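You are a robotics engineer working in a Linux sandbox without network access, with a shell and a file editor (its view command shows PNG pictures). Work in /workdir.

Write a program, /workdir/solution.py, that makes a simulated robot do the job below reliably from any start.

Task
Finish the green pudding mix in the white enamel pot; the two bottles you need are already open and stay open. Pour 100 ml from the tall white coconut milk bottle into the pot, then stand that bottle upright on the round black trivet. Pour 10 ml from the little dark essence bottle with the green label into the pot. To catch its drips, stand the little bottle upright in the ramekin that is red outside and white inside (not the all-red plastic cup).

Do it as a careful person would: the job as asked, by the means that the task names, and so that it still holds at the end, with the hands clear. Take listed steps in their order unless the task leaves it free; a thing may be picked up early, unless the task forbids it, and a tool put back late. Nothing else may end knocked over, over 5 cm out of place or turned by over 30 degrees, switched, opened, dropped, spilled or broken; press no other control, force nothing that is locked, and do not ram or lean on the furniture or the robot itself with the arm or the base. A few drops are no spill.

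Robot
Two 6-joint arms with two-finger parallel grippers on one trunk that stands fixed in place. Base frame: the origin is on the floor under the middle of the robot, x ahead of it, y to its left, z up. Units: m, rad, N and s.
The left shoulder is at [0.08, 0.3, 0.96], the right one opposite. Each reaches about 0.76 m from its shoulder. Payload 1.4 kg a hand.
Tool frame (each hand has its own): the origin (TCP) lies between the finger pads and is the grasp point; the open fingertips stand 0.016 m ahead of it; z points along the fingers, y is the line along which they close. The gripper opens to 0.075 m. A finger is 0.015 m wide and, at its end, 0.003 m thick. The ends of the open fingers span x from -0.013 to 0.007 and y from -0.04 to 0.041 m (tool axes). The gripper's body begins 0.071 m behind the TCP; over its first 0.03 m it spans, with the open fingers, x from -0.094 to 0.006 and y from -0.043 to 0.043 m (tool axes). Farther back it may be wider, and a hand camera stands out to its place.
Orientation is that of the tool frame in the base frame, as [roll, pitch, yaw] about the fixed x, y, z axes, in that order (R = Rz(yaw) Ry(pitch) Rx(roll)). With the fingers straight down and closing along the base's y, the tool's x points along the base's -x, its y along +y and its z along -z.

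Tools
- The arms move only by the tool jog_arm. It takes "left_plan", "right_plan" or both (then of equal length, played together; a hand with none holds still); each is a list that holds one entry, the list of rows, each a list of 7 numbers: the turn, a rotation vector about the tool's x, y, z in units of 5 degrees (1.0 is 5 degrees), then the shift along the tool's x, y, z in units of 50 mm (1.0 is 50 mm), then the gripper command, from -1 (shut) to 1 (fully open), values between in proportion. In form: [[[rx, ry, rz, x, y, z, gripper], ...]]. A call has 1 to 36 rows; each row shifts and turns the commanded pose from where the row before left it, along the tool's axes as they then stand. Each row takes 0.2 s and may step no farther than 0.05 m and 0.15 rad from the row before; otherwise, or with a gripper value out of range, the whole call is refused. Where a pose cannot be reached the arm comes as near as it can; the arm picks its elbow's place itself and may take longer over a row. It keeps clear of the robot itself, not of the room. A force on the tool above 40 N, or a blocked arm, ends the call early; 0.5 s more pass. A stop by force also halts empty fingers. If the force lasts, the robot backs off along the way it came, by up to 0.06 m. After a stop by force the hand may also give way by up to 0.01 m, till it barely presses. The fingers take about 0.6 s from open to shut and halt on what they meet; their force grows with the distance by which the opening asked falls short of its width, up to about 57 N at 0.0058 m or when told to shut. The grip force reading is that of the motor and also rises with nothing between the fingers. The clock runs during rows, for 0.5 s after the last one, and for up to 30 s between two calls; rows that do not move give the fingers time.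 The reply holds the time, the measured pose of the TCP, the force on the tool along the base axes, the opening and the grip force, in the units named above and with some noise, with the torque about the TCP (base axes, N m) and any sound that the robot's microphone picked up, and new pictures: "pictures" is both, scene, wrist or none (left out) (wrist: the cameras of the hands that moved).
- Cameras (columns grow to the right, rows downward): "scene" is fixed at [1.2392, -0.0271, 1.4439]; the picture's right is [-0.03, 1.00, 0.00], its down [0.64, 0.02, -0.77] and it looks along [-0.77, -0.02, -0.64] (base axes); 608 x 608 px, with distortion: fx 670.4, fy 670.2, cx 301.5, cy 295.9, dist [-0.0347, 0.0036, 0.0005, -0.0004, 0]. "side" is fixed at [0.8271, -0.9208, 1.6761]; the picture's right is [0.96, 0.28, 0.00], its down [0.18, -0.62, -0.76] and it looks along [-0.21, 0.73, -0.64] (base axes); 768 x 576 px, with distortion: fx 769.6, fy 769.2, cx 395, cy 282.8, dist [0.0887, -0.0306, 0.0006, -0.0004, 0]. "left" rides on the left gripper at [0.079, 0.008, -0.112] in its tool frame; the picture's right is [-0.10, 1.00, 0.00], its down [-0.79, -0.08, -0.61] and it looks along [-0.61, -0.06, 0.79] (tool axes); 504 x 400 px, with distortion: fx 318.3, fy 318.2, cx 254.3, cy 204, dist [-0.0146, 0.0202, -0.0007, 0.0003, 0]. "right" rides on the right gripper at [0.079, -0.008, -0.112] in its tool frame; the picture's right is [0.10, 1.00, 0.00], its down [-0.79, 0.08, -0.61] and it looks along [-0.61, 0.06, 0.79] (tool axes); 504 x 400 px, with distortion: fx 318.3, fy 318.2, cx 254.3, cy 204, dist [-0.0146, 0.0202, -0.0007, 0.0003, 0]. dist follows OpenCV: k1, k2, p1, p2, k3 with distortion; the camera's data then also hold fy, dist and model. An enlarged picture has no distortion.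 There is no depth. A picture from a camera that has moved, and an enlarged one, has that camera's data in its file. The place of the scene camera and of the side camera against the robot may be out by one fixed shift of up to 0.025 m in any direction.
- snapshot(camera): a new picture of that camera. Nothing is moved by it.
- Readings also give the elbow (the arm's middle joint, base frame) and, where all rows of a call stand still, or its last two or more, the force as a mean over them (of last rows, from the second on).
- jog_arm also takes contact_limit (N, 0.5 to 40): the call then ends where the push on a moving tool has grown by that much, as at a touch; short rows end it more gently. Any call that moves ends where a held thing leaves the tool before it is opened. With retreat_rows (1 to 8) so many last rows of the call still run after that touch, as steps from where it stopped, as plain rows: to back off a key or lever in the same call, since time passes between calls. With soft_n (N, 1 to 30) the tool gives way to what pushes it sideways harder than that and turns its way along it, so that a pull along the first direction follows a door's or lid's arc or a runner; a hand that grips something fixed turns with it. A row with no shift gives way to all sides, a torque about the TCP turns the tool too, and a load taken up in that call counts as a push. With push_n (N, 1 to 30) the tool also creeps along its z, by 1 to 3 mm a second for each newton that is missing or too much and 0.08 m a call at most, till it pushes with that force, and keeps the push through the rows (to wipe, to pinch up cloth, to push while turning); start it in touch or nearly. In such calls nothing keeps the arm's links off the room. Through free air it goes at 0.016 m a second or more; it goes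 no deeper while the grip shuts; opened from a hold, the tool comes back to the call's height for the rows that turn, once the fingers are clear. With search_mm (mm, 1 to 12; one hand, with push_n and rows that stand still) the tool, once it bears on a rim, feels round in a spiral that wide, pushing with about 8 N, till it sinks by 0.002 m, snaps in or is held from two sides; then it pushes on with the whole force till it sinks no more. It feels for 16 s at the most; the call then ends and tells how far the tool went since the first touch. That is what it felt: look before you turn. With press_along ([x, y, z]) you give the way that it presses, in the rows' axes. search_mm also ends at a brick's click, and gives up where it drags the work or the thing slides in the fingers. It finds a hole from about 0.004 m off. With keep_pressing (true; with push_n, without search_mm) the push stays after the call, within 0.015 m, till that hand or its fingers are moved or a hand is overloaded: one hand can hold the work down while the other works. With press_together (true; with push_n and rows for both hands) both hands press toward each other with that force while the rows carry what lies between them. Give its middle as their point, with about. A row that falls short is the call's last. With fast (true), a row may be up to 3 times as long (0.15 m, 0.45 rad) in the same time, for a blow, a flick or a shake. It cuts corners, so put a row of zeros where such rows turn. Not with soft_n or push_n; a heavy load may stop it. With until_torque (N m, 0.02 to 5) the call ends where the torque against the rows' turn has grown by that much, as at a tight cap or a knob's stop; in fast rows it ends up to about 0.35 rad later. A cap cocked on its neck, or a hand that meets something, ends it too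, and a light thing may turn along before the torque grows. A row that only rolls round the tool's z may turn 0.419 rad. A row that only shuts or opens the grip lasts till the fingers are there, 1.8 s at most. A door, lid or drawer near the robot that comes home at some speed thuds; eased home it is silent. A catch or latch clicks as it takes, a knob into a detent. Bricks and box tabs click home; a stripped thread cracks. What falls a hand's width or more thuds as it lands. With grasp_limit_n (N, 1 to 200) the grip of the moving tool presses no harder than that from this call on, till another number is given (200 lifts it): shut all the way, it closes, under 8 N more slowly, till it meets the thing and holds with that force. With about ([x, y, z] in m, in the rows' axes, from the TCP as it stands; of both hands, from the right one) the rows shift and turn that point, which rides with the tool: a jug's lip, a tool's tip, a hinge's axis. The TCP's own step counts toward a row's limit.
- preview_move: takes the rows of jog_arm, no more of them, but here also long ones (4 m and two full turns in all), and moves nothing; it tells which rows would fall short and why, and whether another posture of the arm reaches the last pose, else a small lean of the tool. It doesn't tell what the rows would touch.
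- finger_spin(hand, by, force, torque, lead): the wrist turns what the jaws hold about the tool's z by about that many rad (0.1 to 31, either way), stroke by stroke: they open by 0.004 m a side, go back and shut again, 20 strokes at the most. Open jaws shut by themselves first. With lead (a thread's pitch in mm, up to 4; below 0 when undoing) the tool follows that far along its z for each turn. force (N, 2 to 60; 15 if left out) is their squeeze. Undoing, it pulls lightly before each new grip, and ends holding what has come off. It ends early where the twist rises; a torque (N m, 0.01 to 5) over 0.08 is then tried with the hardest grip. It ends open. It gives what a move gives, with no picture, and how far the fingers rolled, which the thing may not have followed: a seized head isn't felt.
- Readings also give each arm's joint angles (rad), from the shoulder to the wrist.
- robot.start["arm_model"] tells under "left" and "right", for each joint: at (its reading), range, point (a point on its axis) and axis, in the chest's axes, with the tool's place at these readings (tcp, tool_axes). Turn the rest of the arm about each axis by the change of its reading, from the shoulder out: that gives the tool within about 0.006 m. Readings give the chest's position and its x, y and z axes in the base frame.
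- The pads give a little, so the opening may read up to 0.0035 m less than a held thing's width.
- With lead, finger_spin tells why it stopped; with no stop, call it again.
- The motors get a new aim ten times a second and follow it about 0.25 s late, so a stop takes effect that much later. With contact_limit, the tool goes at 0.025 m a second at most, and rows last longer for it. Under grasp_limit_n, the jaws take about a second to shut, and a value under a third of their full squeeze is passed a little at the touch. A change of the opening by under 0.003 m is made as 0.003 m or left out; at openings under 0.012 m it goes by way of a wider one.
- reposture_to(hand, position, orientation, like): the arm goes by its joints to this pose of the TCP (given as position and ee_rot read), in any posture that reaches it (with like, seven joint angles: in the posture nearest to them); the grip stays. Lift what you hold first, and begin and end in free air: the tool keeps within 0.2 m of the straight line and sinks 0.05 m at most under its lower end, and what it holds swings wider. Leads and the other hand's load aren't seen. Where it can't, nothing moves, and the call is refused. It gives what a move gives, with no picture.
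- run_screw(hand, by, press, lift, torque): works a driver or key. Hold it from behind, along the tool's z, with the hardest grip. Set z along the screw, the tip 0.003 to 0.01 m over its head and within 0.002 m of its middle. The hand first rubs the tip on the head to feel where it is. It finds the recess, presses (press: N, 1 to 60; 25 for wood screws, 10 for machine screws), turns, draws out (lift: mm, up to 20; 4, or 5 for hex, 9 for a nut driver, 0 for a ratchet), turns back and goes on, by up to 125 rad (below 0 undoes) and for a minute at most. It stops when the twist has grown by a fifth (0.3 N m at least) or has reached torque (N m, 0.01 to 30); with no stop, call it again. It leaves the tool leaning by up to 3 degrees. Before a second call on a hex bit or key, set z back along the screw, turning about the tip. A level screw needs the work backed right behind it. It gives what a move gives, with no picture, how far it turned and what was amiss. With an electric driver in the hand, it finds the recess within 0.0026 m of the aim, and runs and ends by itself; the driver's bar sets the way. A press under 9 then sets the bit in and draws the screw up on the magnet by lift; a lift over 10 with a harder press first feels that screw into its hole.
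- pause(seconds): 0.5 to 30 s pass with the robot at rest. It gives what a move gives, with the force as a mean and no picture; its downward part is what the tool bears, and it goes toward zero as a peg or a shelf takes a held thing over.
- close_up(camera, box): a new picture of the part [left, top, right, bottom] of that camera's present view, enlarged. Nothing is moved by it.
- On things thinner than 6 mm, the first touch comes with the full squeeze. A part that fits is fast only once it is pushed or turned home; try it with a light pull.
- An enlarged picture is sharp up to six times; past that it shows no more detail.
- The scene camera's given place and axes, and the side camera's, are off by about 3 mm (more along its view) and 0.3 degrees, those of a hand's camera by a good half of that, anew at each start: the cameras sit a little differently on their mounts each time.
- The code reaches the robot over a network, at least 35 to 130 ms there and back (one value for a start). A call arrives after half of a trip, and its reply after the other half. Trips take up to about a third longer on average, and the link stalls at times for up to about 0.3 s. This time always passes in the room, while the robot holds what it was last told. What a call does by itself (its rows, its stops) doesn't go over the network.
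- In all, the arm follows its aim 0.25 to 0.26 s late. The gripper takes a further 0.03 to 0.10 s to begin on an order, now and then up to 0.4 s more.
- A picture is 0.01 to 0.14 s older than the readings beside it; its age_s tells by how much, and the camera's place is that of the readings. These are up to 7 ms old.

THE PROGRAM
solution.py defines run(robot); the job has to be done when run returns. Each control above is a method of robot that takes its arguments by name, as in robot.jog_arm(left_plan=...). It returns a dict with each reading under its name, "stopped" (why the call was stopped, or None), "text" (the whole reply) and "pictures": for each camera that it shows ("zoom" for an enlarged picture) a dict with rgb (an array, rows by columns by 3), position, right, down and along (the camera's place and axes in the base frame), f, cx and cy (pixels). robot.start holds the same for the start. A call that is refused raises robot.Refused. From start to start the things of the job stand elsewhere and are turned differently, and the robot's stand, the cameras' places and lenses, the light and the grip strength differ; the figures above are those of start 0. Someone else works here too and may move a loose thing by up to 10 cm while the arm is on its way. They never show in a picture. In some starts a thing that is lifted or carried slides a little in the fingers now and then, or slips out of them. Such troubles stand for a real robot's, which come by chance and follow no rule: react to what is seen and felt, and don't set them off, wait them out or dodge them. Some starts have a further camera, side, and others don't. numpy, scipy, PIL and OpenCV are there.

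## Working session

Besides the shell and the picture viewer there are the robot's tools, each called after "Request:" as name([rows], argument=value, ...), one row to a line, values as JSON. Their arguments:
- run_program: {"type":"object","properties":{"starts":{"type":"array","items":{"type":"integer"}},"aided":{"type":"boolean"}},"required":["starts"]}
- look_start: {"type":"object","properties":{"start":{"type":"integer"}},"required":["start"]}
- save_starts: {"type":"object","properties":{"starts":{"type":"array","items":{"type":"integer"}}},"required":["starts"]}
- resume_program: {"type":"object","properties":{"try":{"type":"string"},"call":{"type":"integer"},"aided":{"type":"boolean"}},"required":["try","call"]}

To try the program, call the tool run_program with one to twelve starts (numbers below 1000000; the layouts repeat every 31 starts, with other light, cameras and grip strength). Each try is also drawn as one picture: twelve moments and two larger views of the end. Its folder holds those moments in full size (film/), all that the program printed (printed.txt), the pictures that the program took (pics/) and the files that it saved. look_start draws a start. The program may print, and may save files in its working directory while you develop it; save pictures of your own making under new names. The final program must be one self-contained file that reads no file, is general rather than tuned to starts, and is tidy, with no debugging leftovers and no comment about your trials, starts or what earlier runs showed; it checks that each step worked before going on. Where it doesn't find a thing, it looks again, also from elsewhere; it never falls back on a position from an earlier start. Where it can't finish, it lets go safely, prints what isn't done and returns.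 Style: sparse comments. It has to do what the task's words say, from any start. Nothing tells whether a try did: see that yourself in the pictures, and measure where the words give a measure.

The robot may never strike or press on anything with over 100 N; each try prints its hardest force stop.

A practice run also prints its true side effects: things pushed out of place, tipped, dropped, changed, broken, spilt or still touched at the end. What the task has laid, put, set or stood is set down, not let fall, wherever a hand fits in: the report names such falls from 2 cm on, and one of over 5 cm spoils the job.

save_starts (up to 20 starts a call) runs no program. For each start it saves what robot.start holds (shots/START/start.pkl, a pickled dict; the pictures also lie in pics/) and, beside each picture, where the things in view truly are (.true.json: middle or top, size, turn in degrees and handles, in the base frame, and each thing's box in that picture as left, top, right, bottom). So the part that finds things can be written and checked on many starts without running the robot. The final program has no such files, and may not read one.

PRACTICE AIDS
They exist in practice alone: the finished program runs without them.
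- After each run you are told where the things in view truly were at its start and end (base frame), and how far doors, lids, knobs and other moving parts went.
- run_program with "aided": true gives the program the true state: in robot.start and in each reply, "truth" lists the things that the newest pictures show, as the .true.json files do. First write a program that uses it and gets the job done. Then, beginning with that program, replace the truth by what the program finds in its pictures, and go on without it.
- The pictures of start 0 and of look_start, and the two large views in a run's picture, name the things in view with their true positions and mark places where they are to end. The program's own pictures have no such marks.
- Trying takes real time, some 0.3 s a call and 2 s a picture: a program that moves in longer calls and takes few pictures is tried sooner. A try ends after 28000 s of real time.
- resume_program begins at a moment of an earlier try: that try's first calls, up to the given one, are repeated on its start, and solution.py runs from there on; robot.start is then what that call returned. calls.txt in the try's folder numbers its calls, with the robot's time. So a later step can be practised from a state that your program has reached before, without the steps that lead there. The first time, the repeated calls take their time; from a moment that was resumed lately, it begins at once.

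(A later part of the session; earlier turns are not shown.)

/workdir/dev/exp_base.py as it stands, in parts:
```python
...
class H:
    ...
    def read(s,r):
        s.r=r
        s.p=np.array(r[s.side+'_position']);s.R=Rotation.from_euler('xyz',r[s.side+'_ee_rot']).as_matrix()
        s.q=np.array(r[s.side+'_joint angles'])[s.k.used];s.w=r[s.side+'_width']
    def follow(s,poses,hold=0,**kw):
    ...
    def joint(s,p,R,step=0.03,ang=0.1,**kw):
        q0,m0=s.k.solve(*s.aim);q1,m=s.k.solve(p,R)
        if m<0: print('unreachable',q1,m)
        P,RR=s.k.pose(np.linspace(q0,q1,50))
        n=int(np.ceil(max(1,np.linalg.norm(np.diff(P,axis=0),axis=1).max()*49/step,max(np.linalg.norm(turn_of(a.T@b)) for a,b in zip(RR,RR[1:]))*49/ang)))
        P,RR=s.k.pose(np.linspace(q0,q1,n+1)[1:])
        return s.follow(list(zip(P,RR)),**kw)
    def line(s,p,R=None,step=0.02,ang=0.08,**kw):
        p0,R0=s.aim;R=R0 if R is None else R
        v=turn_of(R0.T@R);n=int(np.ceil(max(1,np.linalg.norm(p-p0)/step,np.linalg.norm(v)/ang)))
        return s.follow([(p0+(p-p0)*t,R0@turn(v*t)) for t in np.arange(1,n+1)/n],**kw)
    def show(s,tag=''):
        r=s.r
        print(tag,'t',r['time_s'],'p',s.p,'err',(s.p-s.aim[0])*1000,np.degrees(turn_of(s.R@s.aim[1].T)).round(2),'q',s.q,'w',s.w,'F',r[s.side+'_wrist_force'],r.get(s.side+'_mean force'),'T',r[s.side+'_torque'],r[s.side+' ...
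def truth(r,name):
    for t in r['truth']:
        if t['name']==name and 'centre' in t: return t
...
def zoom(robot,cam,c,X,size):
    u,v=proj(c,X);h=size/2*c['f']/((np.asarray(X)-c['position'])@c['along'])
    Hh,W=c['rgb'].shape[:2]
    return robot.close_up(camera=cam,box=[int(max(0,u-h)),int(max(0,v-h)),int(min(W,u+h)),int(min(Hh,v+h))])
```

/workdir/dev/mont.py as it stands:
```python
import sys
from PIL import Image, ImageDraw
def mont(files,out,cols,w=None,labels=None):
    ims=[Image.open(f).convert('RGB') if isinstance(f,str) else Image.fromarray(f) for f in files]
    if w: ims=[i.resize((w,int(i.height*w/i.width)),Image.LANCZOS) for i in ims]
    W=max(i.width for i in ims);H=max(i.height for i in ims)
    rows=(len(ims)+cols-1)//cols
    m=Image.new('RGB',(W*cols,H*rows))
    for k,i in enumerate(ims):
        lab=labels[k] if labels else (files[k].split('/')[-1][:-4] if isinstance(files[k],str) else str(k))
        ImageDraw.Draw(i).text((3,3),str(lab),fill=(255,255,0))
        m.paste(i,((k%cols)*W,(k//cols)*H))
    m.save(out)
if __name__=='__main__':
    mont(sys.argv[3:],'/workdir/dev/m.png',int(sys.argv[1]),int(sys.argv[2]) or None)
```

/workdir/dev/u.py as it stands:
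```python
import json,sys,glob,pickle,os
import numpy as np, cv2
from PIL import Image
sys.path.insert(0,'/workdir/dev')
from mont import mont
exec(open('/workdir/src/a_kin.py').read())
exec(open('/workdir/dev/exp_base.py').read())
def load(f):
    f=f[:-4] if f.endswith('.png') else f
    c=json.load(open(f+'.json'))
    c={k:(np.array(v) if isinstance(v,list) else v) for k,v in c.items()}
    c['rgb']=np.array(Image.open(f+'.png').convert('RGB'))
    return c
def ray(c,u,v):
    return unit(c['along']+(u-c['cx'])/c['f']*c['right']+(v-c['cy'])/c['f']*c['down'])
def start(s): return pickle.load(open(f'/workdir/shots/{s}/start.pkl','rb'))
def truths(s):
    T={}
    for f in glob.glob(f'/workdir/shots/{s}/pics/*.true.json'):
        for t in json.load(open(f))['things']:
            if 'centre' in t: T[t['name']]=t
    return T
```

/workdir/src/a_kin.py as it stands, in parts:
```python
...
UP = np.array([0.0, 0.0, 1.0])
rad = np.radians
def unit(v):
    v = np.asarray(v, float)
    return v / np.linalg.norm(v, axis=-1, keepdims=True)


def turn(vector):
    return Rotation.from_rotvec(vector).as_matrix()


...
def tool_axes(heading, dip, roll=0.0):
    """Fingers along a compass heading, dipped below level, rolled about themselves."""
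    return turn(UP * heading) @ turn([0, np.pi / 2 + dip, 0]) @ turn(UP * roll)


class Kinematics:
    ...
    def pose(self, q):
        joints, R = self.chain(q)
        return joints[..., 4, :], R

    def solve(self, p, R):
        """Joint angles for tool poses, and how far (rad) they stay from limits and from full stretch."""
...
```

```bash
cd /workdir; cat > dev/e3.py <<'E'
def run(robot):
    st=robot.start
    h=H(robot,'right');l=H(robot,'left');sc=st['pictures']['scene'];sd=st['pictures']['side']
    b=np.array(truth(st,'coconut milk bottle')['centre']);b[2]=0.87
    t=truth(st,'enamel pot');pot=np.array(t['centre'])+0.024*np.array([np.cos(rad(t['yaw'])),np.sin(rad(t['yaw'])),0]);pot[2]=0.852
    d=b-h.k.base;hd=np.arctan2(d[1],d[0]);R=tool_axes(hd,rad(15))
    fw=np.array([np.cos(hd),np.sin(hd),0]);lf=np.cross(UP,fw)
    d=pot-l.k.base;hl=np.arctan2(d[1],d[0]);fl=unit(d*[1,1,0])
    l.joint(pot-0.17*fl+0.17*UP,tool_axes(hl,rad(60)),pictures='wrist');l.show('left')
    h.joint(b-0.2*fw+0.08*UP,tool_axes(hd,rad(50)))
    h.joint(b-0.13*fw+0.02*UP,tool_axes(hd,rad(30)))
    h.joint(b-0.10*fw,R)
    h.line(b-0.055*fw+0.006*lf,R,pictures='wrist');h.show('pre')
    h.line(b+0.005*fw+0.007*lf-0.006*UP,R,step=0.01,pictures='wrist');h.show('in')
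    h.grip=-1;h.follow([],hold=4,pictures='wrist');h.show('shut')
    gz=h.p[2]-0.76;u=h.R.T@UP
    h.line(h.aim[0]+0.09*UP,pictures='both');h.show('lift');print(truth(h.r,'coconut milk bottle'))
    h.read(robot.pause(seconds=2));h.show('pause')
    zoom(robot,'scene',sc,pot,0.25)
    psi=hd+rad(80);m=np.array([np.cos(psi),np.sin(psi),0]);ax=np.cross(UP,m)
    R0=tool_axes(psi-np.pi/2,rad(15))
    lip=pot-0.04*m-0.02*fw;
    for th in (25,40,50,55,60,64,68,72,76,80,84):
        Q=turn(ax*rad(th));lz=0.852+0.05+0.19*max(0,np.cos(rad(th)))**1.3
        p=np.array([lip[0],lip[1],lz])-Q@((0.198-gz)*UP+0.017*m)
        h.joint(p,Q@R0,step=0.02,ang=0.06,pictures='wrist');h.show(f'tilt {th}');print(truth(h.r,'coconut milk bottle'),truth(h.r,'enamel pot'))
        if th>=50:
            zoom(robot,'scene',sc,pot+0.04*UP,0.3)
            robot.snapshot(camera='left')
            r=robot.pause(seconds=3);h.read(r);h.show('   pause')
            print([x for x in r['text'].split('\n') if not x.startswith(('left_','right','chest'))])
    th=30
    Q=turn(ax*rad(th));lz=0.852+0.05+0.19*max(0,np.cos(rad(th)))**1.3
    p=np.array([lip[0],lip[1],lz])-Q@((0.198-gz)*UP+0.017*m)
    h.joint(p,Q@R0,step=0.02,ang=0.1,pictures='wrist')
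    zoom(robot,'scene',sc,pot,0.25)
E
cat src/a_kin.py dev/exp_base.py dev/e3.py > solution.py
```

```text
(no output)
```

Request:
run_program(starts=[0], aided=true)

```text
start 0: the program ran to its end; ended at 66 s after 50 calls; force stops 0; side effects: coconut milk is still touched; picture: runs/005_start0/film.png
truly, at the start (base frame, m): coconut milk bottle middle [0.706, -0.119, 0.859], turned -64.0 degrees; enamel pot middle [0.722, 0.099, 0.806], turned -45.0 degrees; trivet top [0.63, -0.282, 0.778], turned 121.0 degrees; pandan essence bottle middle [0.375, 0.162, 0.805], turned 10.0 degrees; ramekin middle [0.477, -0.008, 0.783], turned -29.0 degrees; fluted pudding mould middle [0.423, 0.338, 0.795], turned -45.0 degrees; gas knob middle [0.224, 0.421, 0.807], turned to 0.0 degrees (shut 0.0, open 170.0); cartridge cover middle [0.347, 0.533, 0.842], turned to -0.0 degrees (shut 0.0, open 120.0); cartridge lock middle [0.366, 0.525, 0.798], slid to 0.0 (shut 0.0, open 0.01); trivet middle [0.63, -0.282, 0.769], turned 121.0 degrees; banana slice middle [0.567, 0.448, 0.768], turned -167.0 degrees; lid middle [0.622, 0.297, 0.767], turned -45.0 degrees; banana slice middle [0.547, 0.477, 0.768], turned -150.0 degrees; banana slice middle [0.601, 0.439, 0.768], turned -178.0 degrees; banana slice middle [0.58, 0.482, 0.768], turned -141.0 degrees; banana slice middle [0.55, 0.512, 0.768], turned 125.0 degrees
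truly, at the end (base frame, m): coconut milk bottle middle [0.706, -0.033, 0.931], turned -66.0 degrees; enamel pot middle [0.722, 0.099, 0.806], turned -45.0 degrees; trivet top [0.63, -0.282, 0.778], turned 121.0 degrees; pandan essence bottle middle [0.375, 0.162, 0.805], turned 10.0 degrees; ramekin middle [0.477, -0.008, 0.783], turned -29.0 degrees; lid middle [0.87, -0.049, 0.768], turned -45.0 degrees; whisk middle [0.823, 0.219, 0.784], turned -47.0 degrees; trivet middle [0.63, -0.282, 0.769], turned 121.0 degrees; lid middle [0.622, 0.297, 0.767], turned -45.0 degrees; fluted pudding mould middle [0.423, 0.338, 0.795], turned -45.0 degrees; spoon middle [0.969, -0.163, 0.769], turned -45.0 degrees; measuring jug middle [1.073, -0.066, 0.832], turned -35.0 degrees; ladle middle [0.914, -0.241, 0.802], turned -56.0 degrees; banana slice middle [0.601, 0.439, 0.768], turned -178.0 degrees; banana slice middle [0.567, 0.448, 0.768], turned -167.0 degrees; yellow pudding cup middle [1.006, 0.228, 0.783], turned -45.0 degrees
truly, parts that move: gas knob turns from 0 (shut) to 170 (open) degrees: 0 at the start, 0 to 0 on the way, 0 at the end; cartridge cover turns from 0 (shut) to 120 (open) degrees: -0 at the start, -0 to -0 on the way, -0 at the end; cartridge lock slides from 0 (shut) to 10 (open) mm: 0 at the start, 0 to 0 on the way, 0 at the end; agar box flap turns from 0 (shut) to 150 (open) degrees: -0 at the start, -0 to -0 on the way, -0 at the end
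   pause t 48.7 p [ 0.731  -0.0513  0.9127] err [ -1.1028  -2.7374 -20.5734] [-0.31  3.14  0.51] q [ 0.546  1.428  0.534 -0.218  2.253 -1.171] w 0.0647 F [-8.4, -5.6, 0.9] [-8.33, -5.67, -0.62] T [0.13, -0.03, 0.04] 53.0
['time_s: 48.7']
tilt 76 t 49.7 p [ 0.7315 -0.0523  0.911 ] err [ -0.6509  -3.2508 -17.0326] [-0.26  3.15  0.46] q [ 0.548  1.447  0.529 -0.253  2.262 -1.251] w 0.0647 F [-2.7, -1.3, -0.9] None T [0.15, 0.05, 0.02] 52.5
{'name': 'coconut milk bottle', 'centre': [0.73, -0.067, 0.9], 'size': [0.068, 0.068, 0.198], 'yaw': -30.0, 'tilt': 77, 'foot_top_z': [0.837, 0.964]} {'name': 'enamel pot', 'centre': [0.722, 0.099, 0.806], 'size': [0.258, 0.21, 0.092], 'yaw': -45.0, 'tilt': 0, 'foot_top_z': [0.76, 0.852]}
   pause t 53.4 p [ 0.7314 -0.0521  0.9105] err [ -0.7509  -3.0508 -17.5326] [-0.25  3.2   0.47] q [ 0.548  1.449  0.529 -0.255  2.262 -1.251] w 0.0647 F [-2.6, -2.0, -0.7] [-2.93, -2.33, -0.66] T [0.1, 0.04, 0.04] 52.8
['time_s: 53.4']
tilt 80 t 54.3 p [ 0.7322 -0.0507  0.9059] err [  0.0423  -1.5826 -17.6468] [-0.11  2.63  0.41] q [ 0.552  1.503  0.473 -0.286  2.272 -1.335] w 0.0647 F [-8.8, -5.6, -0.1] None T [0.21, -0.08, 0.06] 52.6
{'name': 'coconut milk bottle', 'centre': [0.731, -0.066, 0.896], 'size': [0.068, 0.068, 0.198], 'yaw': -21.0, 'tilt': 81, 'foot_top_z': [0.839, 0.953]} {'name': 'enamel pot', 'centre': [0.722, 0.099, 0.806], 'size': [0.258, 0.21, 0.092], 'yaw': -45.0, 'tilt': 0, 'foot_top_z': [0.76, 0.852]}
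   pause t 58.0 p [ 0.7322 -0.0507  0.906 ] err [  0.0423  -1.5826 -17.5468] [-0.11  2.63  0.41] q [ 0.552  1.503  0.471 -0.286  2.272 -1.335] w 0.0647 F [-7.7, -4.8, 0.4] [-7.87, -5.17, 0.02] T [0.12, -0.04, 0.12] 53.6
['time_s: 58.0']
tilt 84 t 59.2 p [ 0.7324 -0.0493  0.9102] err [ 0.277  -0.5332 -9.9402] [0.29 1.8  0.43] q [ 0.555  1.525  0.454 -0.33   2.279 -1.417] w 0.0647 F [-14.1, -8.7, 4.1] None T [0.31, 0.08, 0.17] 53.3
{'name': 'coconut milk bottle', 'centre': [0.731, -0.065, 0.901], 'size': [0.068, 0.068, 0.198], 'yaw': -11.0, 'tilt': 84, 'foot_top_z': [0.85, 0.952]} {'name': 'enamel pot', 'centre': [0.722, 0.099, 0.806], 'size': [0.258, 0.21, 0.092], 'yaw': -45.0, 'tilt': 0, 'foot_top_z': [0.76, 0.852]}
   pause t 62.9 p [ 0.7327 -0.0495  0.9103] err [ 0.577  -0.7332 -9.8402] [0.49 1.6  0.3 ] q [ 0.555  1.531  0.445 -0.332  2.279 -1.419] w 0.0647 F [-6.7, -4.4, 0.6] [-7.0, -4.6, 0.83] T [0.2, 0.0, 0.13] 52.7
['time_s: 62.9']
unreachable [ 0.5375  1.3241  0.2401  0.2735  2.1265 -0.3954] -0.07504476141501115
```

```bash
cd /workdir; cut -c1-215 runs/005_start0/printed.txt | grep -v time_s | sed "s/'name': 'coconut milk bottle', //; s/'size': .0.068, 0.068, 0.198., //; s/{'name': 'enamel.*//" | head -32; ls runs/005_start0/pics/*.png | xargs -n1 basename | tr '\n' ' '; python3 dev/mont.py 4 480 $(ls runs/005_start0/pics/*zoom.png)
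```

```text
unreachable [ 0.3106  0.9858  0.2403  1.3919  1.5708 -0.    ] -0.10109692685447902
left t 3.0 p [0.5641 0.1392 1.0103] err [-2.783   1.9251 -4.5882] [ 0.3   1.2  -0.04] q [ 0.309  0.955  0.316  1.367  1.569 -0.002] w 0.0749 F [-2.5, 1.9, -1.2] None T [-0.03, 0.02, -0.04] 0.0
pre t 9.0 p [ 0.651  -0.1304  0.8765] err [-0.4208 -2.3387  6.5   ] [ 0.14 -0.79  0.17] q [ 0.281  0.782  1.766 -0.73   1.578  0.   ] w 0.0749 F [-5.6, -1.9, 1.4] None T [0.0, -0.12, 0.03] 0.1
in t 11.0 p [ 0.7101 -0.1134  0.8723] err [ 1.174  -2.4894  8.3   ] [ 0.13 -0.8   0.12] q [ 0.281  0.983  1.384 -0.548  1.576  0.   ] w 0.0749 F [-7.1, -3.1, 2.2] None T [0.0, -0.09, 0.04] 0.1
shut t 12.6 p [ 0.7103 -0.1129  0.8733] err [ 1.374  -1.9894  9.3   ] [ 0.24 -0.65  0.28] q [ 0.281  0.983  1.379 -0.539  1.576  0.002] w 0.0653 F [-2.4, -0.8, 2.3] [-4.23, -1.49, 1.62] T [-0.05, 0.1, 0.01] 57.0
lift t 14.2 p [ 0.6991 -0.1165  0.9087] err [ -9.826   -5.5894 -45.3   ] [-1.61  5.68  0.12] q [ 0.281  0.873  1.321 -0.258  1.574  0.002] w 0.0653 F [-0.5, 0.6, -6.4] None T [0.04, -0.12, 0.03] 57.5
{'centre': [0.693, -0.124, 0.893], 'yaw': -64.0, 'tilt': 7, 'foot_top_z': [0.789, 0.996]}
pause t 16.7 p [ 0.6992 -0.1164  0.9089] err [ -9.726   -5.4894 -45.1   ] [-1.61  5.68  0.12] q [ 0.281  0.873  1.321 -0.258  1.574  0.002] w 0.0653 F [0.3, -0.7, -5.7] [0.34, -0.28, -5.13] T [0.01, -0.13, 0.07] 57.
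unreachable [ 0.5364  1.3076  0.2401  0.2989  2.1042 -0.3068] -0.09182013801269306
tilt 25 t 19.1 p [ 0.7148 -0.0225  0.9674] err [ -4.1738  -2.5948 -29.1641] [-1.1   4.39  0.52] q [ 0.531  1.286  0.333  0.312  2.084 -0.288] w 0.0647 F [-6.2, -2.9, -2.1] None T [0.15, -0.09, 0.11] 53.0
{'centre': [0.705, -0.036, 0.944], 'yaw': -67.0, 'tilt': 27, 'foot_top_z': [0.836, 1.052]} 
unreachable [ 0.5402  1.3664  0.2401  0.2065  2.1691 -0.5769] -0.03761416256329975
tilt 40 t 20.6 p [ 0.7241 -0.0348  0.9572] err [ -2.1407  -2.0567 -24.2275] [-0.67  3.78  0.79] q [ 0.534  1.36   0.293  0.236  2.143 -0.557] w 0.0647 F [0.3, -1.1, -1.7] None T [0.12, 0.03, 0.04] 52.7
{'centre': [0.716, -0.049, 0.941], 'yaw': -63.0, 'tilt': 41, 'foot_top_z': [0.839, 1.044]} 
unreachable [ 0.5435  1.4194  0.2401  0.1197  2.2076 -0.7646] -0.0021369771713422026
tilt 50 t 21.8 p [ 0.7293 -0.0407  0.954 ] err [ -1.5851  -1.9443 -13.502 ] [0.27 2.64 0.61] q [ 0.538  1.374  0.342  0.117  2.187 -0.735] w 0.0647 F [2.8, -0.2, -2.8] None T [0.12, -0.06, 0.04] 52.5
{'centre': [0.722, -0.056, 0.929], 'yaw': -59.0, 'tilt': 51, 'foot_top_z': [0.834, 1.024]} 
   pause t 25.5 p [ 0.7291 -0.0407  0.9535] err [ -1.7851  -1.9443 -14.002 ] [0.27 2.64 0.5 ] q [ 0.538  1.365  0.363  0.106  2.185 -0.735] w 0.0647 F [-6.8, -4.5, -0.4] [-7.89, -5.0, -0.99] T [0.22, -0.07, 0.04] 52
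tilt 55 t 26.4 p [ 0.7281 -0.0449  0.9154] err [ -3.3454  -2.9797 -44.1843] [-1.14  5.25  0.51] q [ 0.539  1.396  0.442  0.03   2.203 -0.829] w 0.0647 F [10.3, 5.9, -4.1] None T [0.12, 0.06, 0.05] 52.8
{'centre': [0.724, -0.059, 0.903], 'yaw': -54.0, 'tilt': 56, 'foot_top_z': [0.813, 0.994]} 
   pause t 30.1 p [ 0.7281 -0.0447  0.9155] err [ -3.3454  -2.7797 -44.0843] [-1.15  5.25  0.63] q [ 0.539  1.396  0.443  0.028  2.203 -0.829] w 0.0647 F [9.5, 5.9, -4.6] [10.21, 5.71, -4.52] T [0.12, 0.07, 0.04] 53
tilt 60 t 31.1 p [ 0.7292 -0.0472  0.9112] err [ -2.5132  -2.5736 -40.3364] [-1.3   4.79  0.67] q [ 0.543  1.403  0.483 -0.051  2.22  -0.932] w 0.0647 F [8.9, 3.9, -5.2] None T [0.15, 0.08, 0.03] 53.2
{'centre': [0.726, -0.062, 0.897], 'yaw': -50.0, 'tilt': 61, 'foot_top_z': [0.812, 0.981]} 
   pause t 34.8 p [ 0.7291 -0.047   0.911 ] err [ -2.6132  -2.3736 -40.5364] [-1.3   4.79  0.67] q [ 0.543  1.403  0.483 -0.051  2.22  -0.932] w 0.0647 F [6.5, 3.7, -3.9] [6.75, 3.53, -4.06] T [0.15, 0.07, 0.06] 52.
tilt 64 t 35.7 p [ 0.73   -0.0485  0.9102] err [ -1.8834  -2.1542 -34.9846] [-0.77  4.35  0.81] q [ 0.543  1.41   0.506 -0.108  2.227 -1.009] w 0.0647 F [5.3, 3.1, -3.6] None T [0.14, 0.02, 0.05] 52.9
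{'centre': [0.727, -0.063, 0.897], 'yaw': -46.0, 'tilt': 65, 'foot_top_z': [0.817, 0.977]} 
   pause t 39.4 p [ 0.7299 -0.0483  0.9103] err [ -1.9834  -1.9542 -34.8846] [-0.77  4.35  0.81] q [ 0.543  1.408  0.508 -0.108  2.227 -1.009] w 0.0647 F [5.4, 3.1, -2.9] [5.93, 3.11, -3.51] T [0.16, 0.03, 0.04] 53.
tilt 68 t 40.4 p [ 0.7298 -0.0512  0.9073] err [ -2.2135  -3.54   -31.7483] [-0.82  3.71  0.47] q [ 0.545  1.415  0.545 -0.183  2.246 -1.093] w 0.0647 F [-1.1, -1.8, -2.2] None T [0.19, -0.02, -0.01] 52.5
{'centre': [0.728, -0.066, 0.895], 'yaw': -42.0, 'tilt': 69, 'foot_top_z': [0.82, 0.969]} 
   pause t 44.1 p [ 0.7296 -0.051   0.9074] err [ -2.4135  -3.34   -31.6483] [-0.82  3.71  0.47] q [ 0.546  1.414  0.546 -0.185  2.246 -1.093] w 0.0647 F [1.9, 1.6, -3.0] [1.59, 0.56, -2.94] T [0.16, 0.0, 0.03] 52.6
tilt 72 t 45.0 p [ 0.7308 -0.0518  0.9128] err [ -1.3028  -3.2374 -20.4734] [-0.39  3.32  0.56] q [ 0.546  1.422  0.541 -0.216  2.253 -1.171] w 0.0647 F [-15.4, -9.4, 1.6] None T [0.19, -0.05, 0.02] 52.9
{'centre': [0.729, -0.066, 0.902], 'yaw': -37.0, 'tilt': 73, 'foot_top_z': [0.833, 0.971]} 
000_left.png 000_right.png 000_scene.png 000_side.png 001_left.png 006_right.png 007_right.png 009_right.png 010_right.png 010_scene.png 012_zoom.png 013_right.png 014_right.png 016_right.png 017_zoom.png 018_left.png 020_right.png 022_zoom.png 023_left.png 025_right.png 026_zoom.png 027_left.png 030_right.png 031_zoom.png 032_left.png 034_right.png 036_zoom.png 037_left.png 039_right.png 040_zoom.png 041_left.png 044_right.png 045_zoom.png 046_left.png 048_right.png 050_zoom.png 051_left.png 053_right.png 054_zoom.png 055_left.png 058_right.png 060_zoom.png 
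```

View /workdir/dev/m.png

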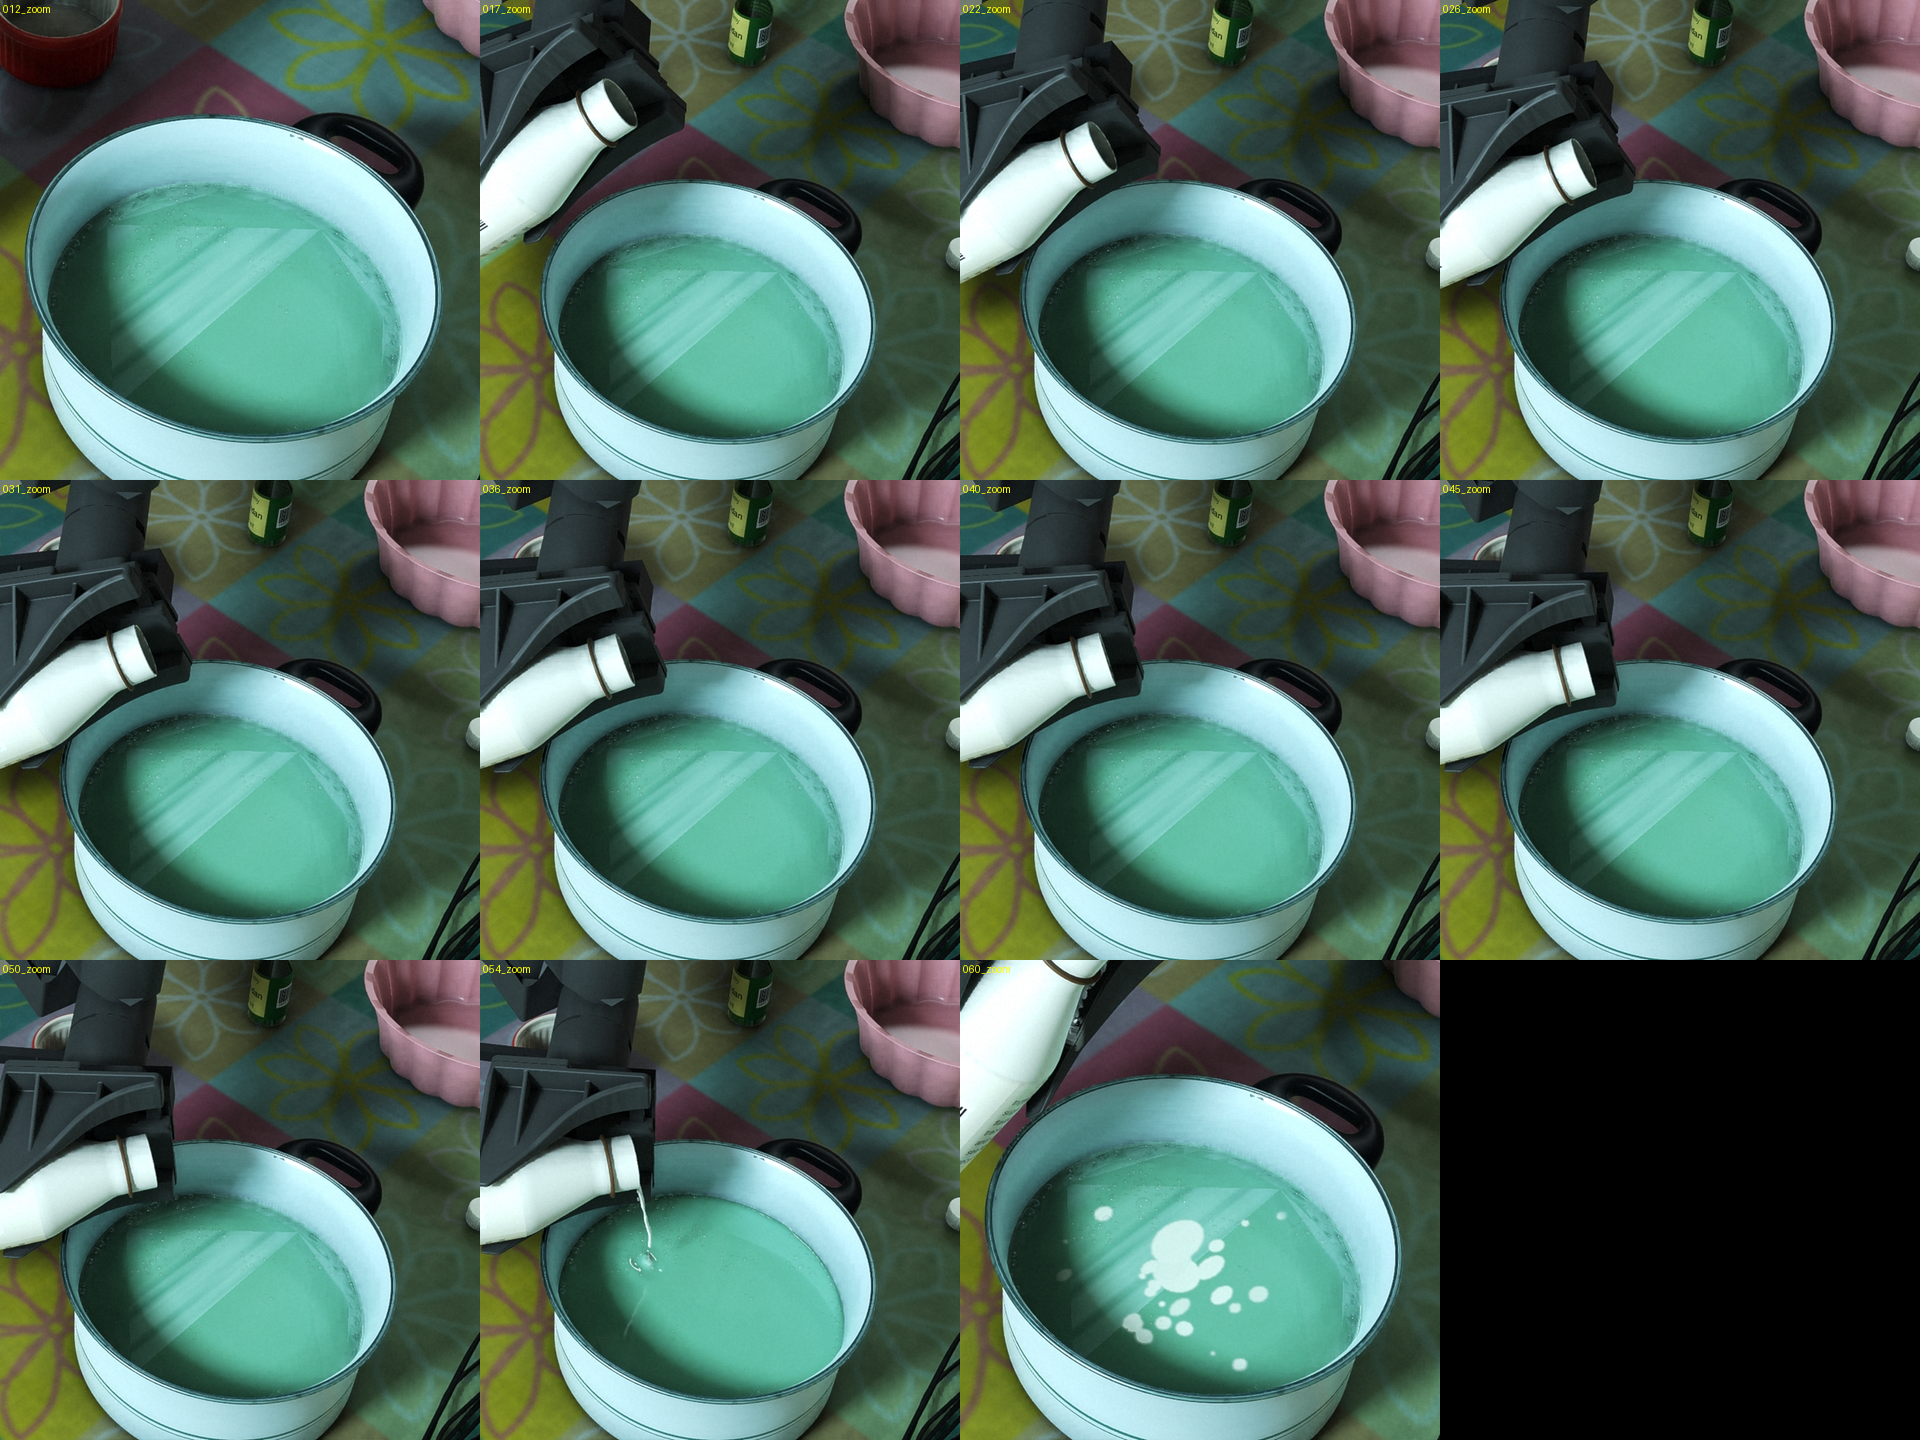

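```bash
cd /workdir; python3 - <<'E'
exec(open('/workdir/dev/u.py').read())
P='runs/005_start0/pics/'
a=load(P+'012_zoom')['rgb'];b=load(P+'060_zoom')['rgb']
def crop(i,x,y,w=160,h=100,s=4): return cv2.resize(i[y:y+h,x:x+w],None,fx=s,fy=s,interpolation=cv2.INTER_CUBIC)
d=np.clip(128+3*(b.astype(int)-a),0,255).astype(np.uint8)
mont([crop(a,200,200),crop(b,200,200),crop(d,200,200),crop(a,400,280),crop(b,400,280),crop(d,400,280)]+[cv2.resize(load(P+n)['rgb'],(504,400)) for n in ('010_right','053_right','055_left')],'dev/m.png',3)
E
```

```text
(no output)
```

View /workdir/dev/m.png

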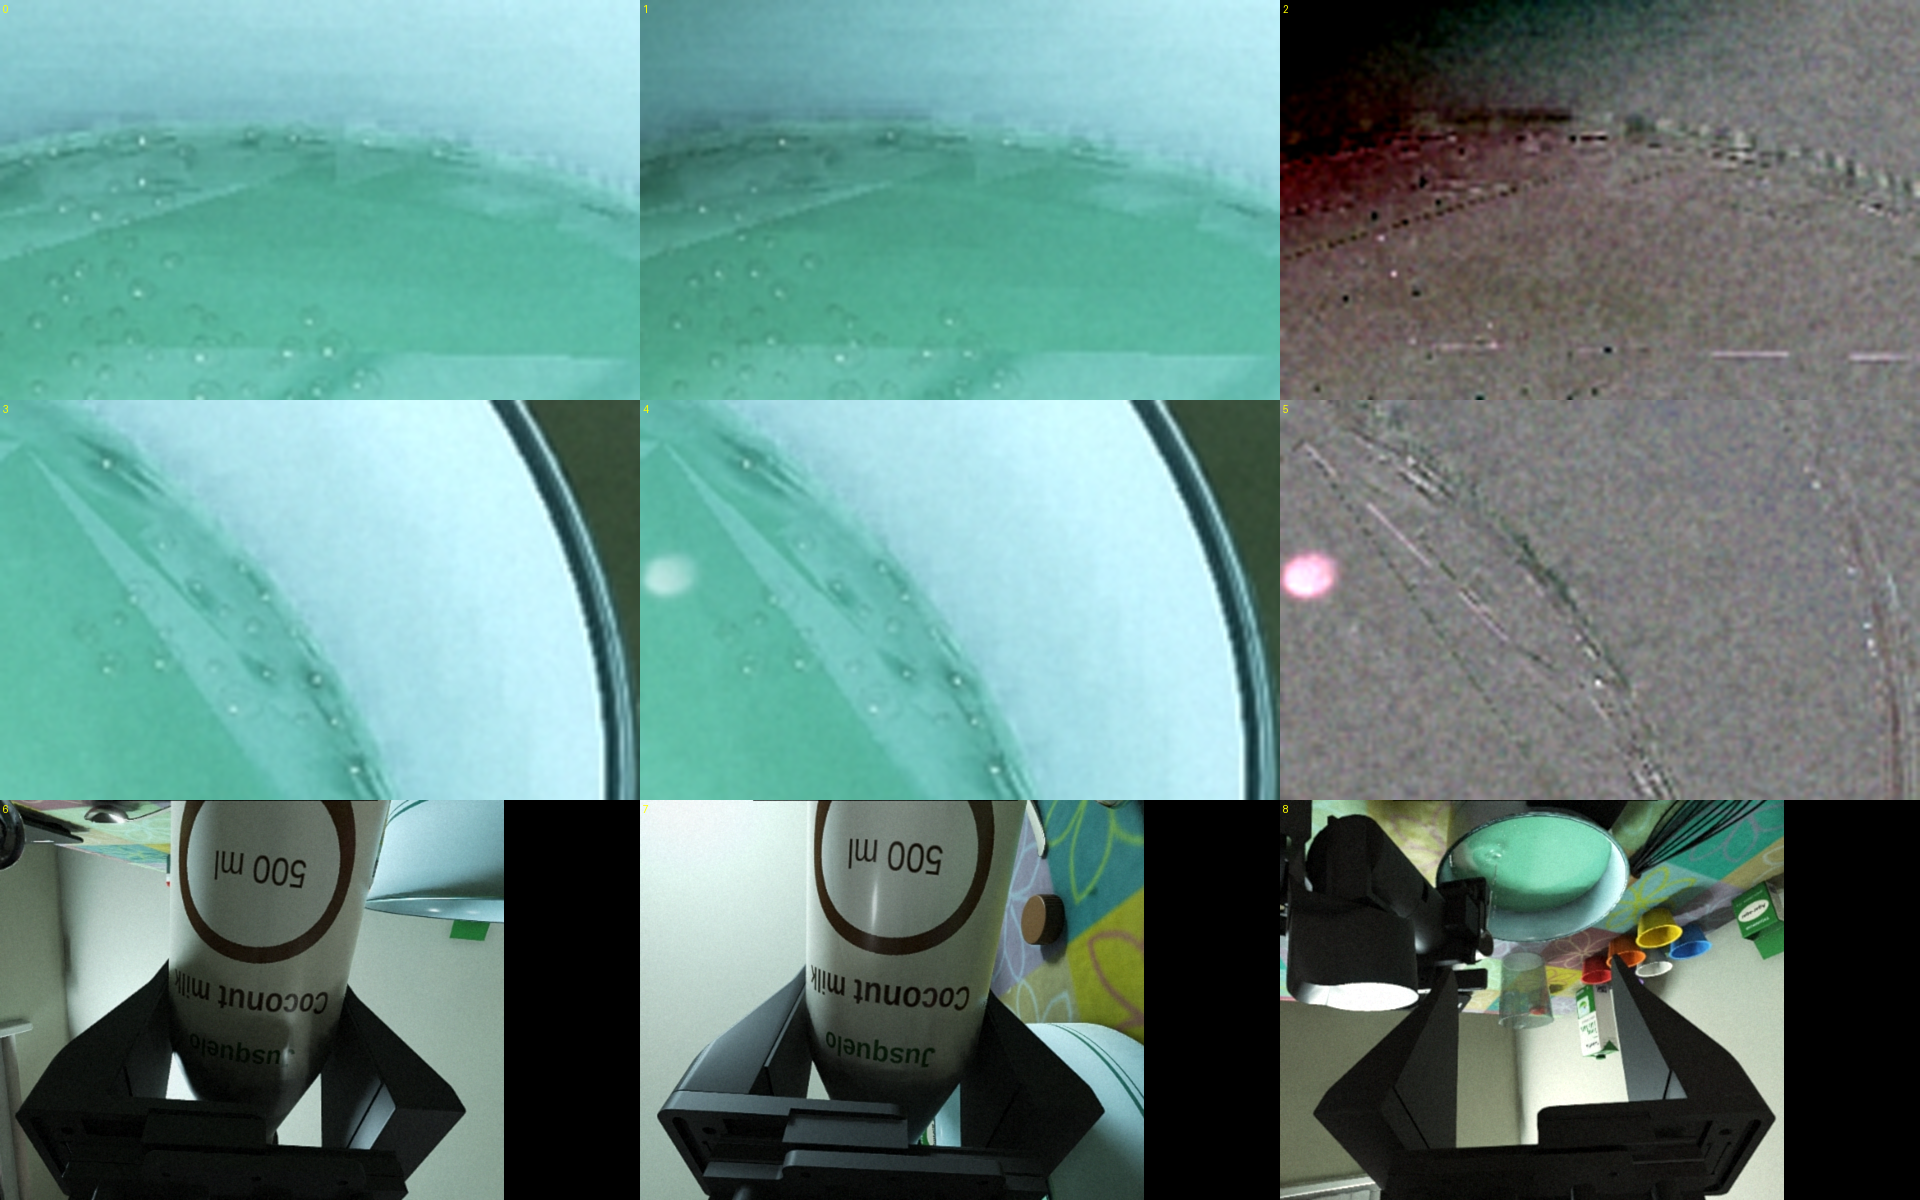

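```bash
cd /workdir; cat >> dev/exp_base.py <<'E'
def grab_milk(robot,h,dy=0.007):
    st=robot.start
    b=np.array(truth(st,'coconut milk bottle')['centre']);b[2]=0.87
    d=b-h.k.base;hd=np.arctan2(d[1],d[0]);R=tool_axes(hd,rad(15))
    fw=np.array([np.cos(hd),np.sin(hd),0]);lf=np.cross(UP,fw)
    h.joint(b-0.2*fw+0.08*UP,tool_axes(hd,rad(50)))
    h.joint(b-0.13*fw+0.02*UP,tool_axes(hd,rad(30)))
    h.joint(b-0.10*fw,R)
    h.line(b-0.055*fw+dy*lf,R)
    h.line(b+0.005*fw+dy*lf-0.006*UP,R,step=0.01)
    h.grip=-1;h.follow([],hold=4)
    return hd,fw,lf
def potc(st):
    t=truth(st,'enamel pot');pot=np.array(t['centre'])+0.024*np.array([np.cos(rad(t['yaw'])),np.sin(rad(t['yaw'])),0]);pot[2]=0.852
    return pot
def qgo(h,q1,step=0.03,ang=0.1,**kw):
    q1=q1.copy();q1[2]=max(q1[2],0.33)
    return h.joint(*h.k.pose(q1),step=step,ang=ang,**kw)
def dq(h): return h.k.solve(*h.aim)[0]-h.q
E
cat > dev/e4.py <<'E'
def run(robot):
    st=robot.start
    h=H(robot,'right');l=H(robot,'left');sc=st['pictures']['scene'];sd=st['pictures']['side']
    pot=potc(st)
    d=pot-l.k.base;hl=np.arctan2(d[1],d[0])+0.25;fl=np.array([np.cos(hl),np.sin(hl),0])
    R=tool_axes(np.arctan2(d[1],d[0])-0.45,rad(58));fl=unit(R[:,2]*[1,1,0])
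    l.joint(pot-0.15*fl+0.08*UP,R,pictures='wrist');l.show('left');lc=l.r['pictures']['left']
    hd,fw,lf=grab_milk(robot,h)
    print('free',dq(h))
    gz=h.p[2]-0.76
    for dz in (0.12,-0.03,0.03,-0.03,0.05):
        h.line(h.aim[0]+dz*UP-0.1*abs(dz)*fw,hold=3);print(dz,dq(h),h.q,h.r['right_mean force'],h.r['right_torque'])
    bias=np.array([0,-0.03,-0.025,-0.04,0,0])
    psi=hd+rad(70);m=np.array([np.cos(psi),np.sin(psi),0]);ax=np.cross(UP,m)
    R0=tool_axes(psi-np.pi/2,rad(15))
    lip=pot-0.04*m-0.03*fw
    def tilt(th,**kw):
        Q=turn(ax*rad(th));lz=0.852+0.08+0.11*max(0,np.cos(rad(th)))
        p=np.array([lip[0],lip[1],lz])-Q@((0.198-gz)*UP+0.017*m)-0.06*max(0,60-th)/30*m
        q,mg=h.k.solve(p,Q@R0)
        qgo(h,q+bias,**kw)
        u=h.R@R0.T@UP
        print('tilt',th,'t',h.r['time_s'],'read',round(np.degrees(np.arccos(u[2])),2),'perr',(h.p-p)*1000,'dq',dq(h),'mg',round(float(mg),2))
    def pics(tag):
        a=zoom(robot,'scene',sc,pot+[-0.02,0.02,-0.04],0.16)
        b=zoom(robot,'left',lc,pot+0.04*fl-0.04*UP,0.15)
        print('   pics',tag,truth(a,'coconut milk bottle'))
    def wait(s):
        h.read(robot.pause(seconds=s))
    tilt(30);tilt(60);tilt(75,pictures='both');wait(2);pics('ref');pics('ref2')
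    for th,hold in ((83,3),(85,3),(86.5,4),(88,4),(89,6)):
        tilt(th-4);tilt(th,ang=0.03);wait(hold/2);pics('during');wait(hold/2)
        tilt(75);pics('just after');wait(3);pics('after')
    wait(20);pics('late')
    robot.snapshot(camera='left');zoom(robot,'scene',sc,pot+0.04*UP,0.35)
E
cat src/a_kin.py dev/exp_base.py dev/e4.py > solution.py
```

```text
(no output)
```

Request:
run_program(starts=[0], aided=true)

```text
start 0: the program ran to its end; ended at 112 s after 85 calls; force stops 0; side effects: coconut milk tipped; coconut milk is still touched; picture: runs/006_start0/film.png
truly, at the start (base frame, m): coconut milk bottle middle [0.706, -0.119, 0.859], turned -64.0 degrees; enamel pot middle [0.722, 0.099, 0.806], turned -45.0 degrees; trivet top [0.63, -0.282, 0.778], turned 121.0 degrees; pandan essence bottle middle [0.375, 0.162, 0.805], turned 10.0 degrees; ramekin middle [0.477, -0.008, 0.783], turned -29.0 degrees; fluted pudding mould middle [0.423, 0.338, 0.795], turned -45.0 degrees; gas knob middle [0.224, 0.421, 0.807], turned to 0.0 degrees (shut 0.0, open 170.0); cartridge cover middle [0.347, 0.533, 0.842], turned to -0.0 degrees (shut 0.0, open 120.0); cartridge lock middle [0.366, 0.525, 0.798], slid to 0.0 (shut 0.0, open 0.01); trivet middle [0.63, -0.282, 0.769], turned 121.0 degrees; banana slice middle [0.567, 0.448, 0.768], turned -167.0 degrees; lid middle [0.622, 0.297, 0.767], turned -45.0 degrees; banana slice middle [0.547, 0.477, 0.768], turned -150.0 degrees; banana slice middle [0.601, 0.439, 0.768], turned -178.0 degrees; banana slice middle [0.58, 0.482, 0.768], turned -141.0 degrees; banana slice middle [0.55, 0.512, 0.768], turned 125.0 degrees
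truly, at the end (base frame, m): coconut milk bottle middle [0.695, -0.061, 0.952], turned -56.0 degrees; enamel pot middle [0.722, 0.099, 0.806], turned -45.0 degrees; trivet top [0.63, -0.282, 0.778], turned 121.0 degrees; pandan essence bottle middle [0.375, 0.162, 0.805], turned 10.0 degrees; ramekin middle [0.477, -0.008, 0.783], turned -29.0 degrees; lid middle [0.622, 0.297, 0.767], turned -45.0 degrees; lid middle [0.87, -0.049, 0.768], turned -45.0 degrees; whisk middle [0.823, 0.219, 0.784], turned -47.0 degrees; fluted pudding mould middle [0.423, 0.338, 0.795], turned -45.0 degrees; banana slice middle [0.601, 0.439, 0.768], turned -178.0 degrees; trivet middle [0.63, -0.282, 0.769], turned 121.0 degrees; banana slice middle [0.567, 0.448, 0.768], turned -167.0 degrees; banana slice middle [0.632, 0.454, 0.768], turned 141.0 degrees; agar box flap middle [0.817, 0.407, 0.835], turned to -0.0 degrees (shut 0.0, open 150.0); box of agar powder middle [0.819, 0.409, 0.797], turned -45.0 degrees; banana slice middle [0.611, 0.48, 0.768], turned -117.0 degrees
truly, parts that move: gas knob turns from 0 (shut) to 170 (open) degrees: 0 at the start, 0 to 0 on the way, 0 at the end; cartridge cover turns from 0 (shut) to 120 (open) degrees: -0 at the start, -0 to -0 on the way, -0 at the end; cartridge lock slides from 0 (shut) to 10 (open) mm: 0 at the start, 0 to 0 on the way, 0 at the end; agar box flap turns from 0 (shut) to 150 (open) degrees: -0 at the start, -0 to -0 on the way, -0 at the end
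during {'name': 'coconut milk bottle', 'centre': [0.701, -0.066, 0.957], 'size': [0.068, 0.068, 0.198], 'yaw': -24.0, 'tilt': 86, 'foot_top_z': [0.91, 1.004]}
tilt 75 t 60.1 read 73.75 perr [ 0.4148 -0.8997 -2.8653] dq [ 0.001  -0.0335 -0.036  -0.0099 -0.0011 -0.0119] mg 0.19
   pics just after {'name': 'coconut milk bottle', 'centre': [0.695, -0.063, 0.941], 'size': [0.068, 0.068, 0.198], 'yaw': -53.0, 'tilt': 76, 'foot_top_z': [0.878, 1.005]}
   pics after {'name': 'coconut milk bottle', 'centre': [0.695, -0.063, 0.942], 'size': [0.068, 0.068, 0.198], 'yaw': -53.0, 'tilt': 76, 'foot_top_z': [0.878, 1.006]}
tilt 84 t 65.0 read 80.81 perr [ 1.3004 -1.4886 21.9904] dq [ 0.0044  0.0033 -0.024  -0.0276  0.005  -0.0275] mg 0.17
tilt 88 t 66.2 read 84.83 perr [ 1.3421 -2.5557 23.1414] dq [ 0.0059  0.0066 -0.0285 -0.0199  0.0022 -0.0256] mg 0.15
   pics during {'name': 'coconut milk bottle', 'centre': [0.697, -0.064, 0.965], 'size': [0.068, 0.068, 0.198], 'yaw': -21.0, 'tilt': 87, 'foot_top_z': [0.92, 1.01]}
tilt 75 t 72.5 read 72.8 perr [ 1.2148 -0.1997  7.4347] dq [ 0.002  -0.0195 -0.034  -0.0079  0.0039 -0.0169] mg 0.19
   pics just after {'name': 'coconut milk bottle', 'centre': [0.695, -0.061, 0.951], 'size': [0.068, 0.068, 0.198], 'yaw': -56.0, 'tilt': 75, 'foot_top_z': [0.886, 1.015]}
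   pics after {'name': 'coconut milk bottle', 'centre': [0.695, -0.061, 0.951], 'size': [0.068, 0.068, 0.198], 'yaw': -56.0, 'tilt': 75, 'foot_top_z': [0.887, 1.016]}
tilt 85 t 77.5 read 81.61 perr [ 0.6888 -1.5411 24.0945] dq [ 0.0027  0.0112 -0.0443 -0.0048  0.0059 -0.0225] mg 0.17
tilt 89 t 78.7 read 85.65 perr [ 0.2226 -2.9127 23.368 ] dq [ 0.0043  0.0197 -0.0562 -0.008   0.0027 -0.0277] mg 0.15
   pics during {'name': 'coconut milk bottle', 'centre': [0.696, -0.064, 0.965], 'size': [0.068, 0.068, 0.198], 'yaw': -17.0, 'tilt': 88, 'foot_top_z': [0.921, 1.009]}
tilt 75 t 87.1 read 73.1 perr [ 0.6148 -0.8997  7.4347] dq [ 0.002  -0.0185 -0.039  -0.0009 -0.0001 -0.0099] mg 0.19
   pics just after {'name': 'coconut milk bottle', 'centre': [0.695, -0.061, 0.951], 'size': [0.068, 0.068, 0.198], 'yaw': -55.0, 'tilt': 75, 'foot_top_z': [0.887, 1.015]}
   pics after {'name': 'coconut milk bottle', 'centre': [0.695, -0.061, 0.951], 'size': [0.068, 0.068, 0.198], 'yaw': -55.0, 'tilt': 75, 'foot_top_z': [0.887, 1.015]}
   pics late {'name': 'coconut milk bottle', 'centre': [0.695, -0.061, 0.952], 'size': [0.068, 0.068, 0.198], 'yaw': -56.0, 'tilt': 75, 'foot_top_z': [0.888, 1.016]}
```

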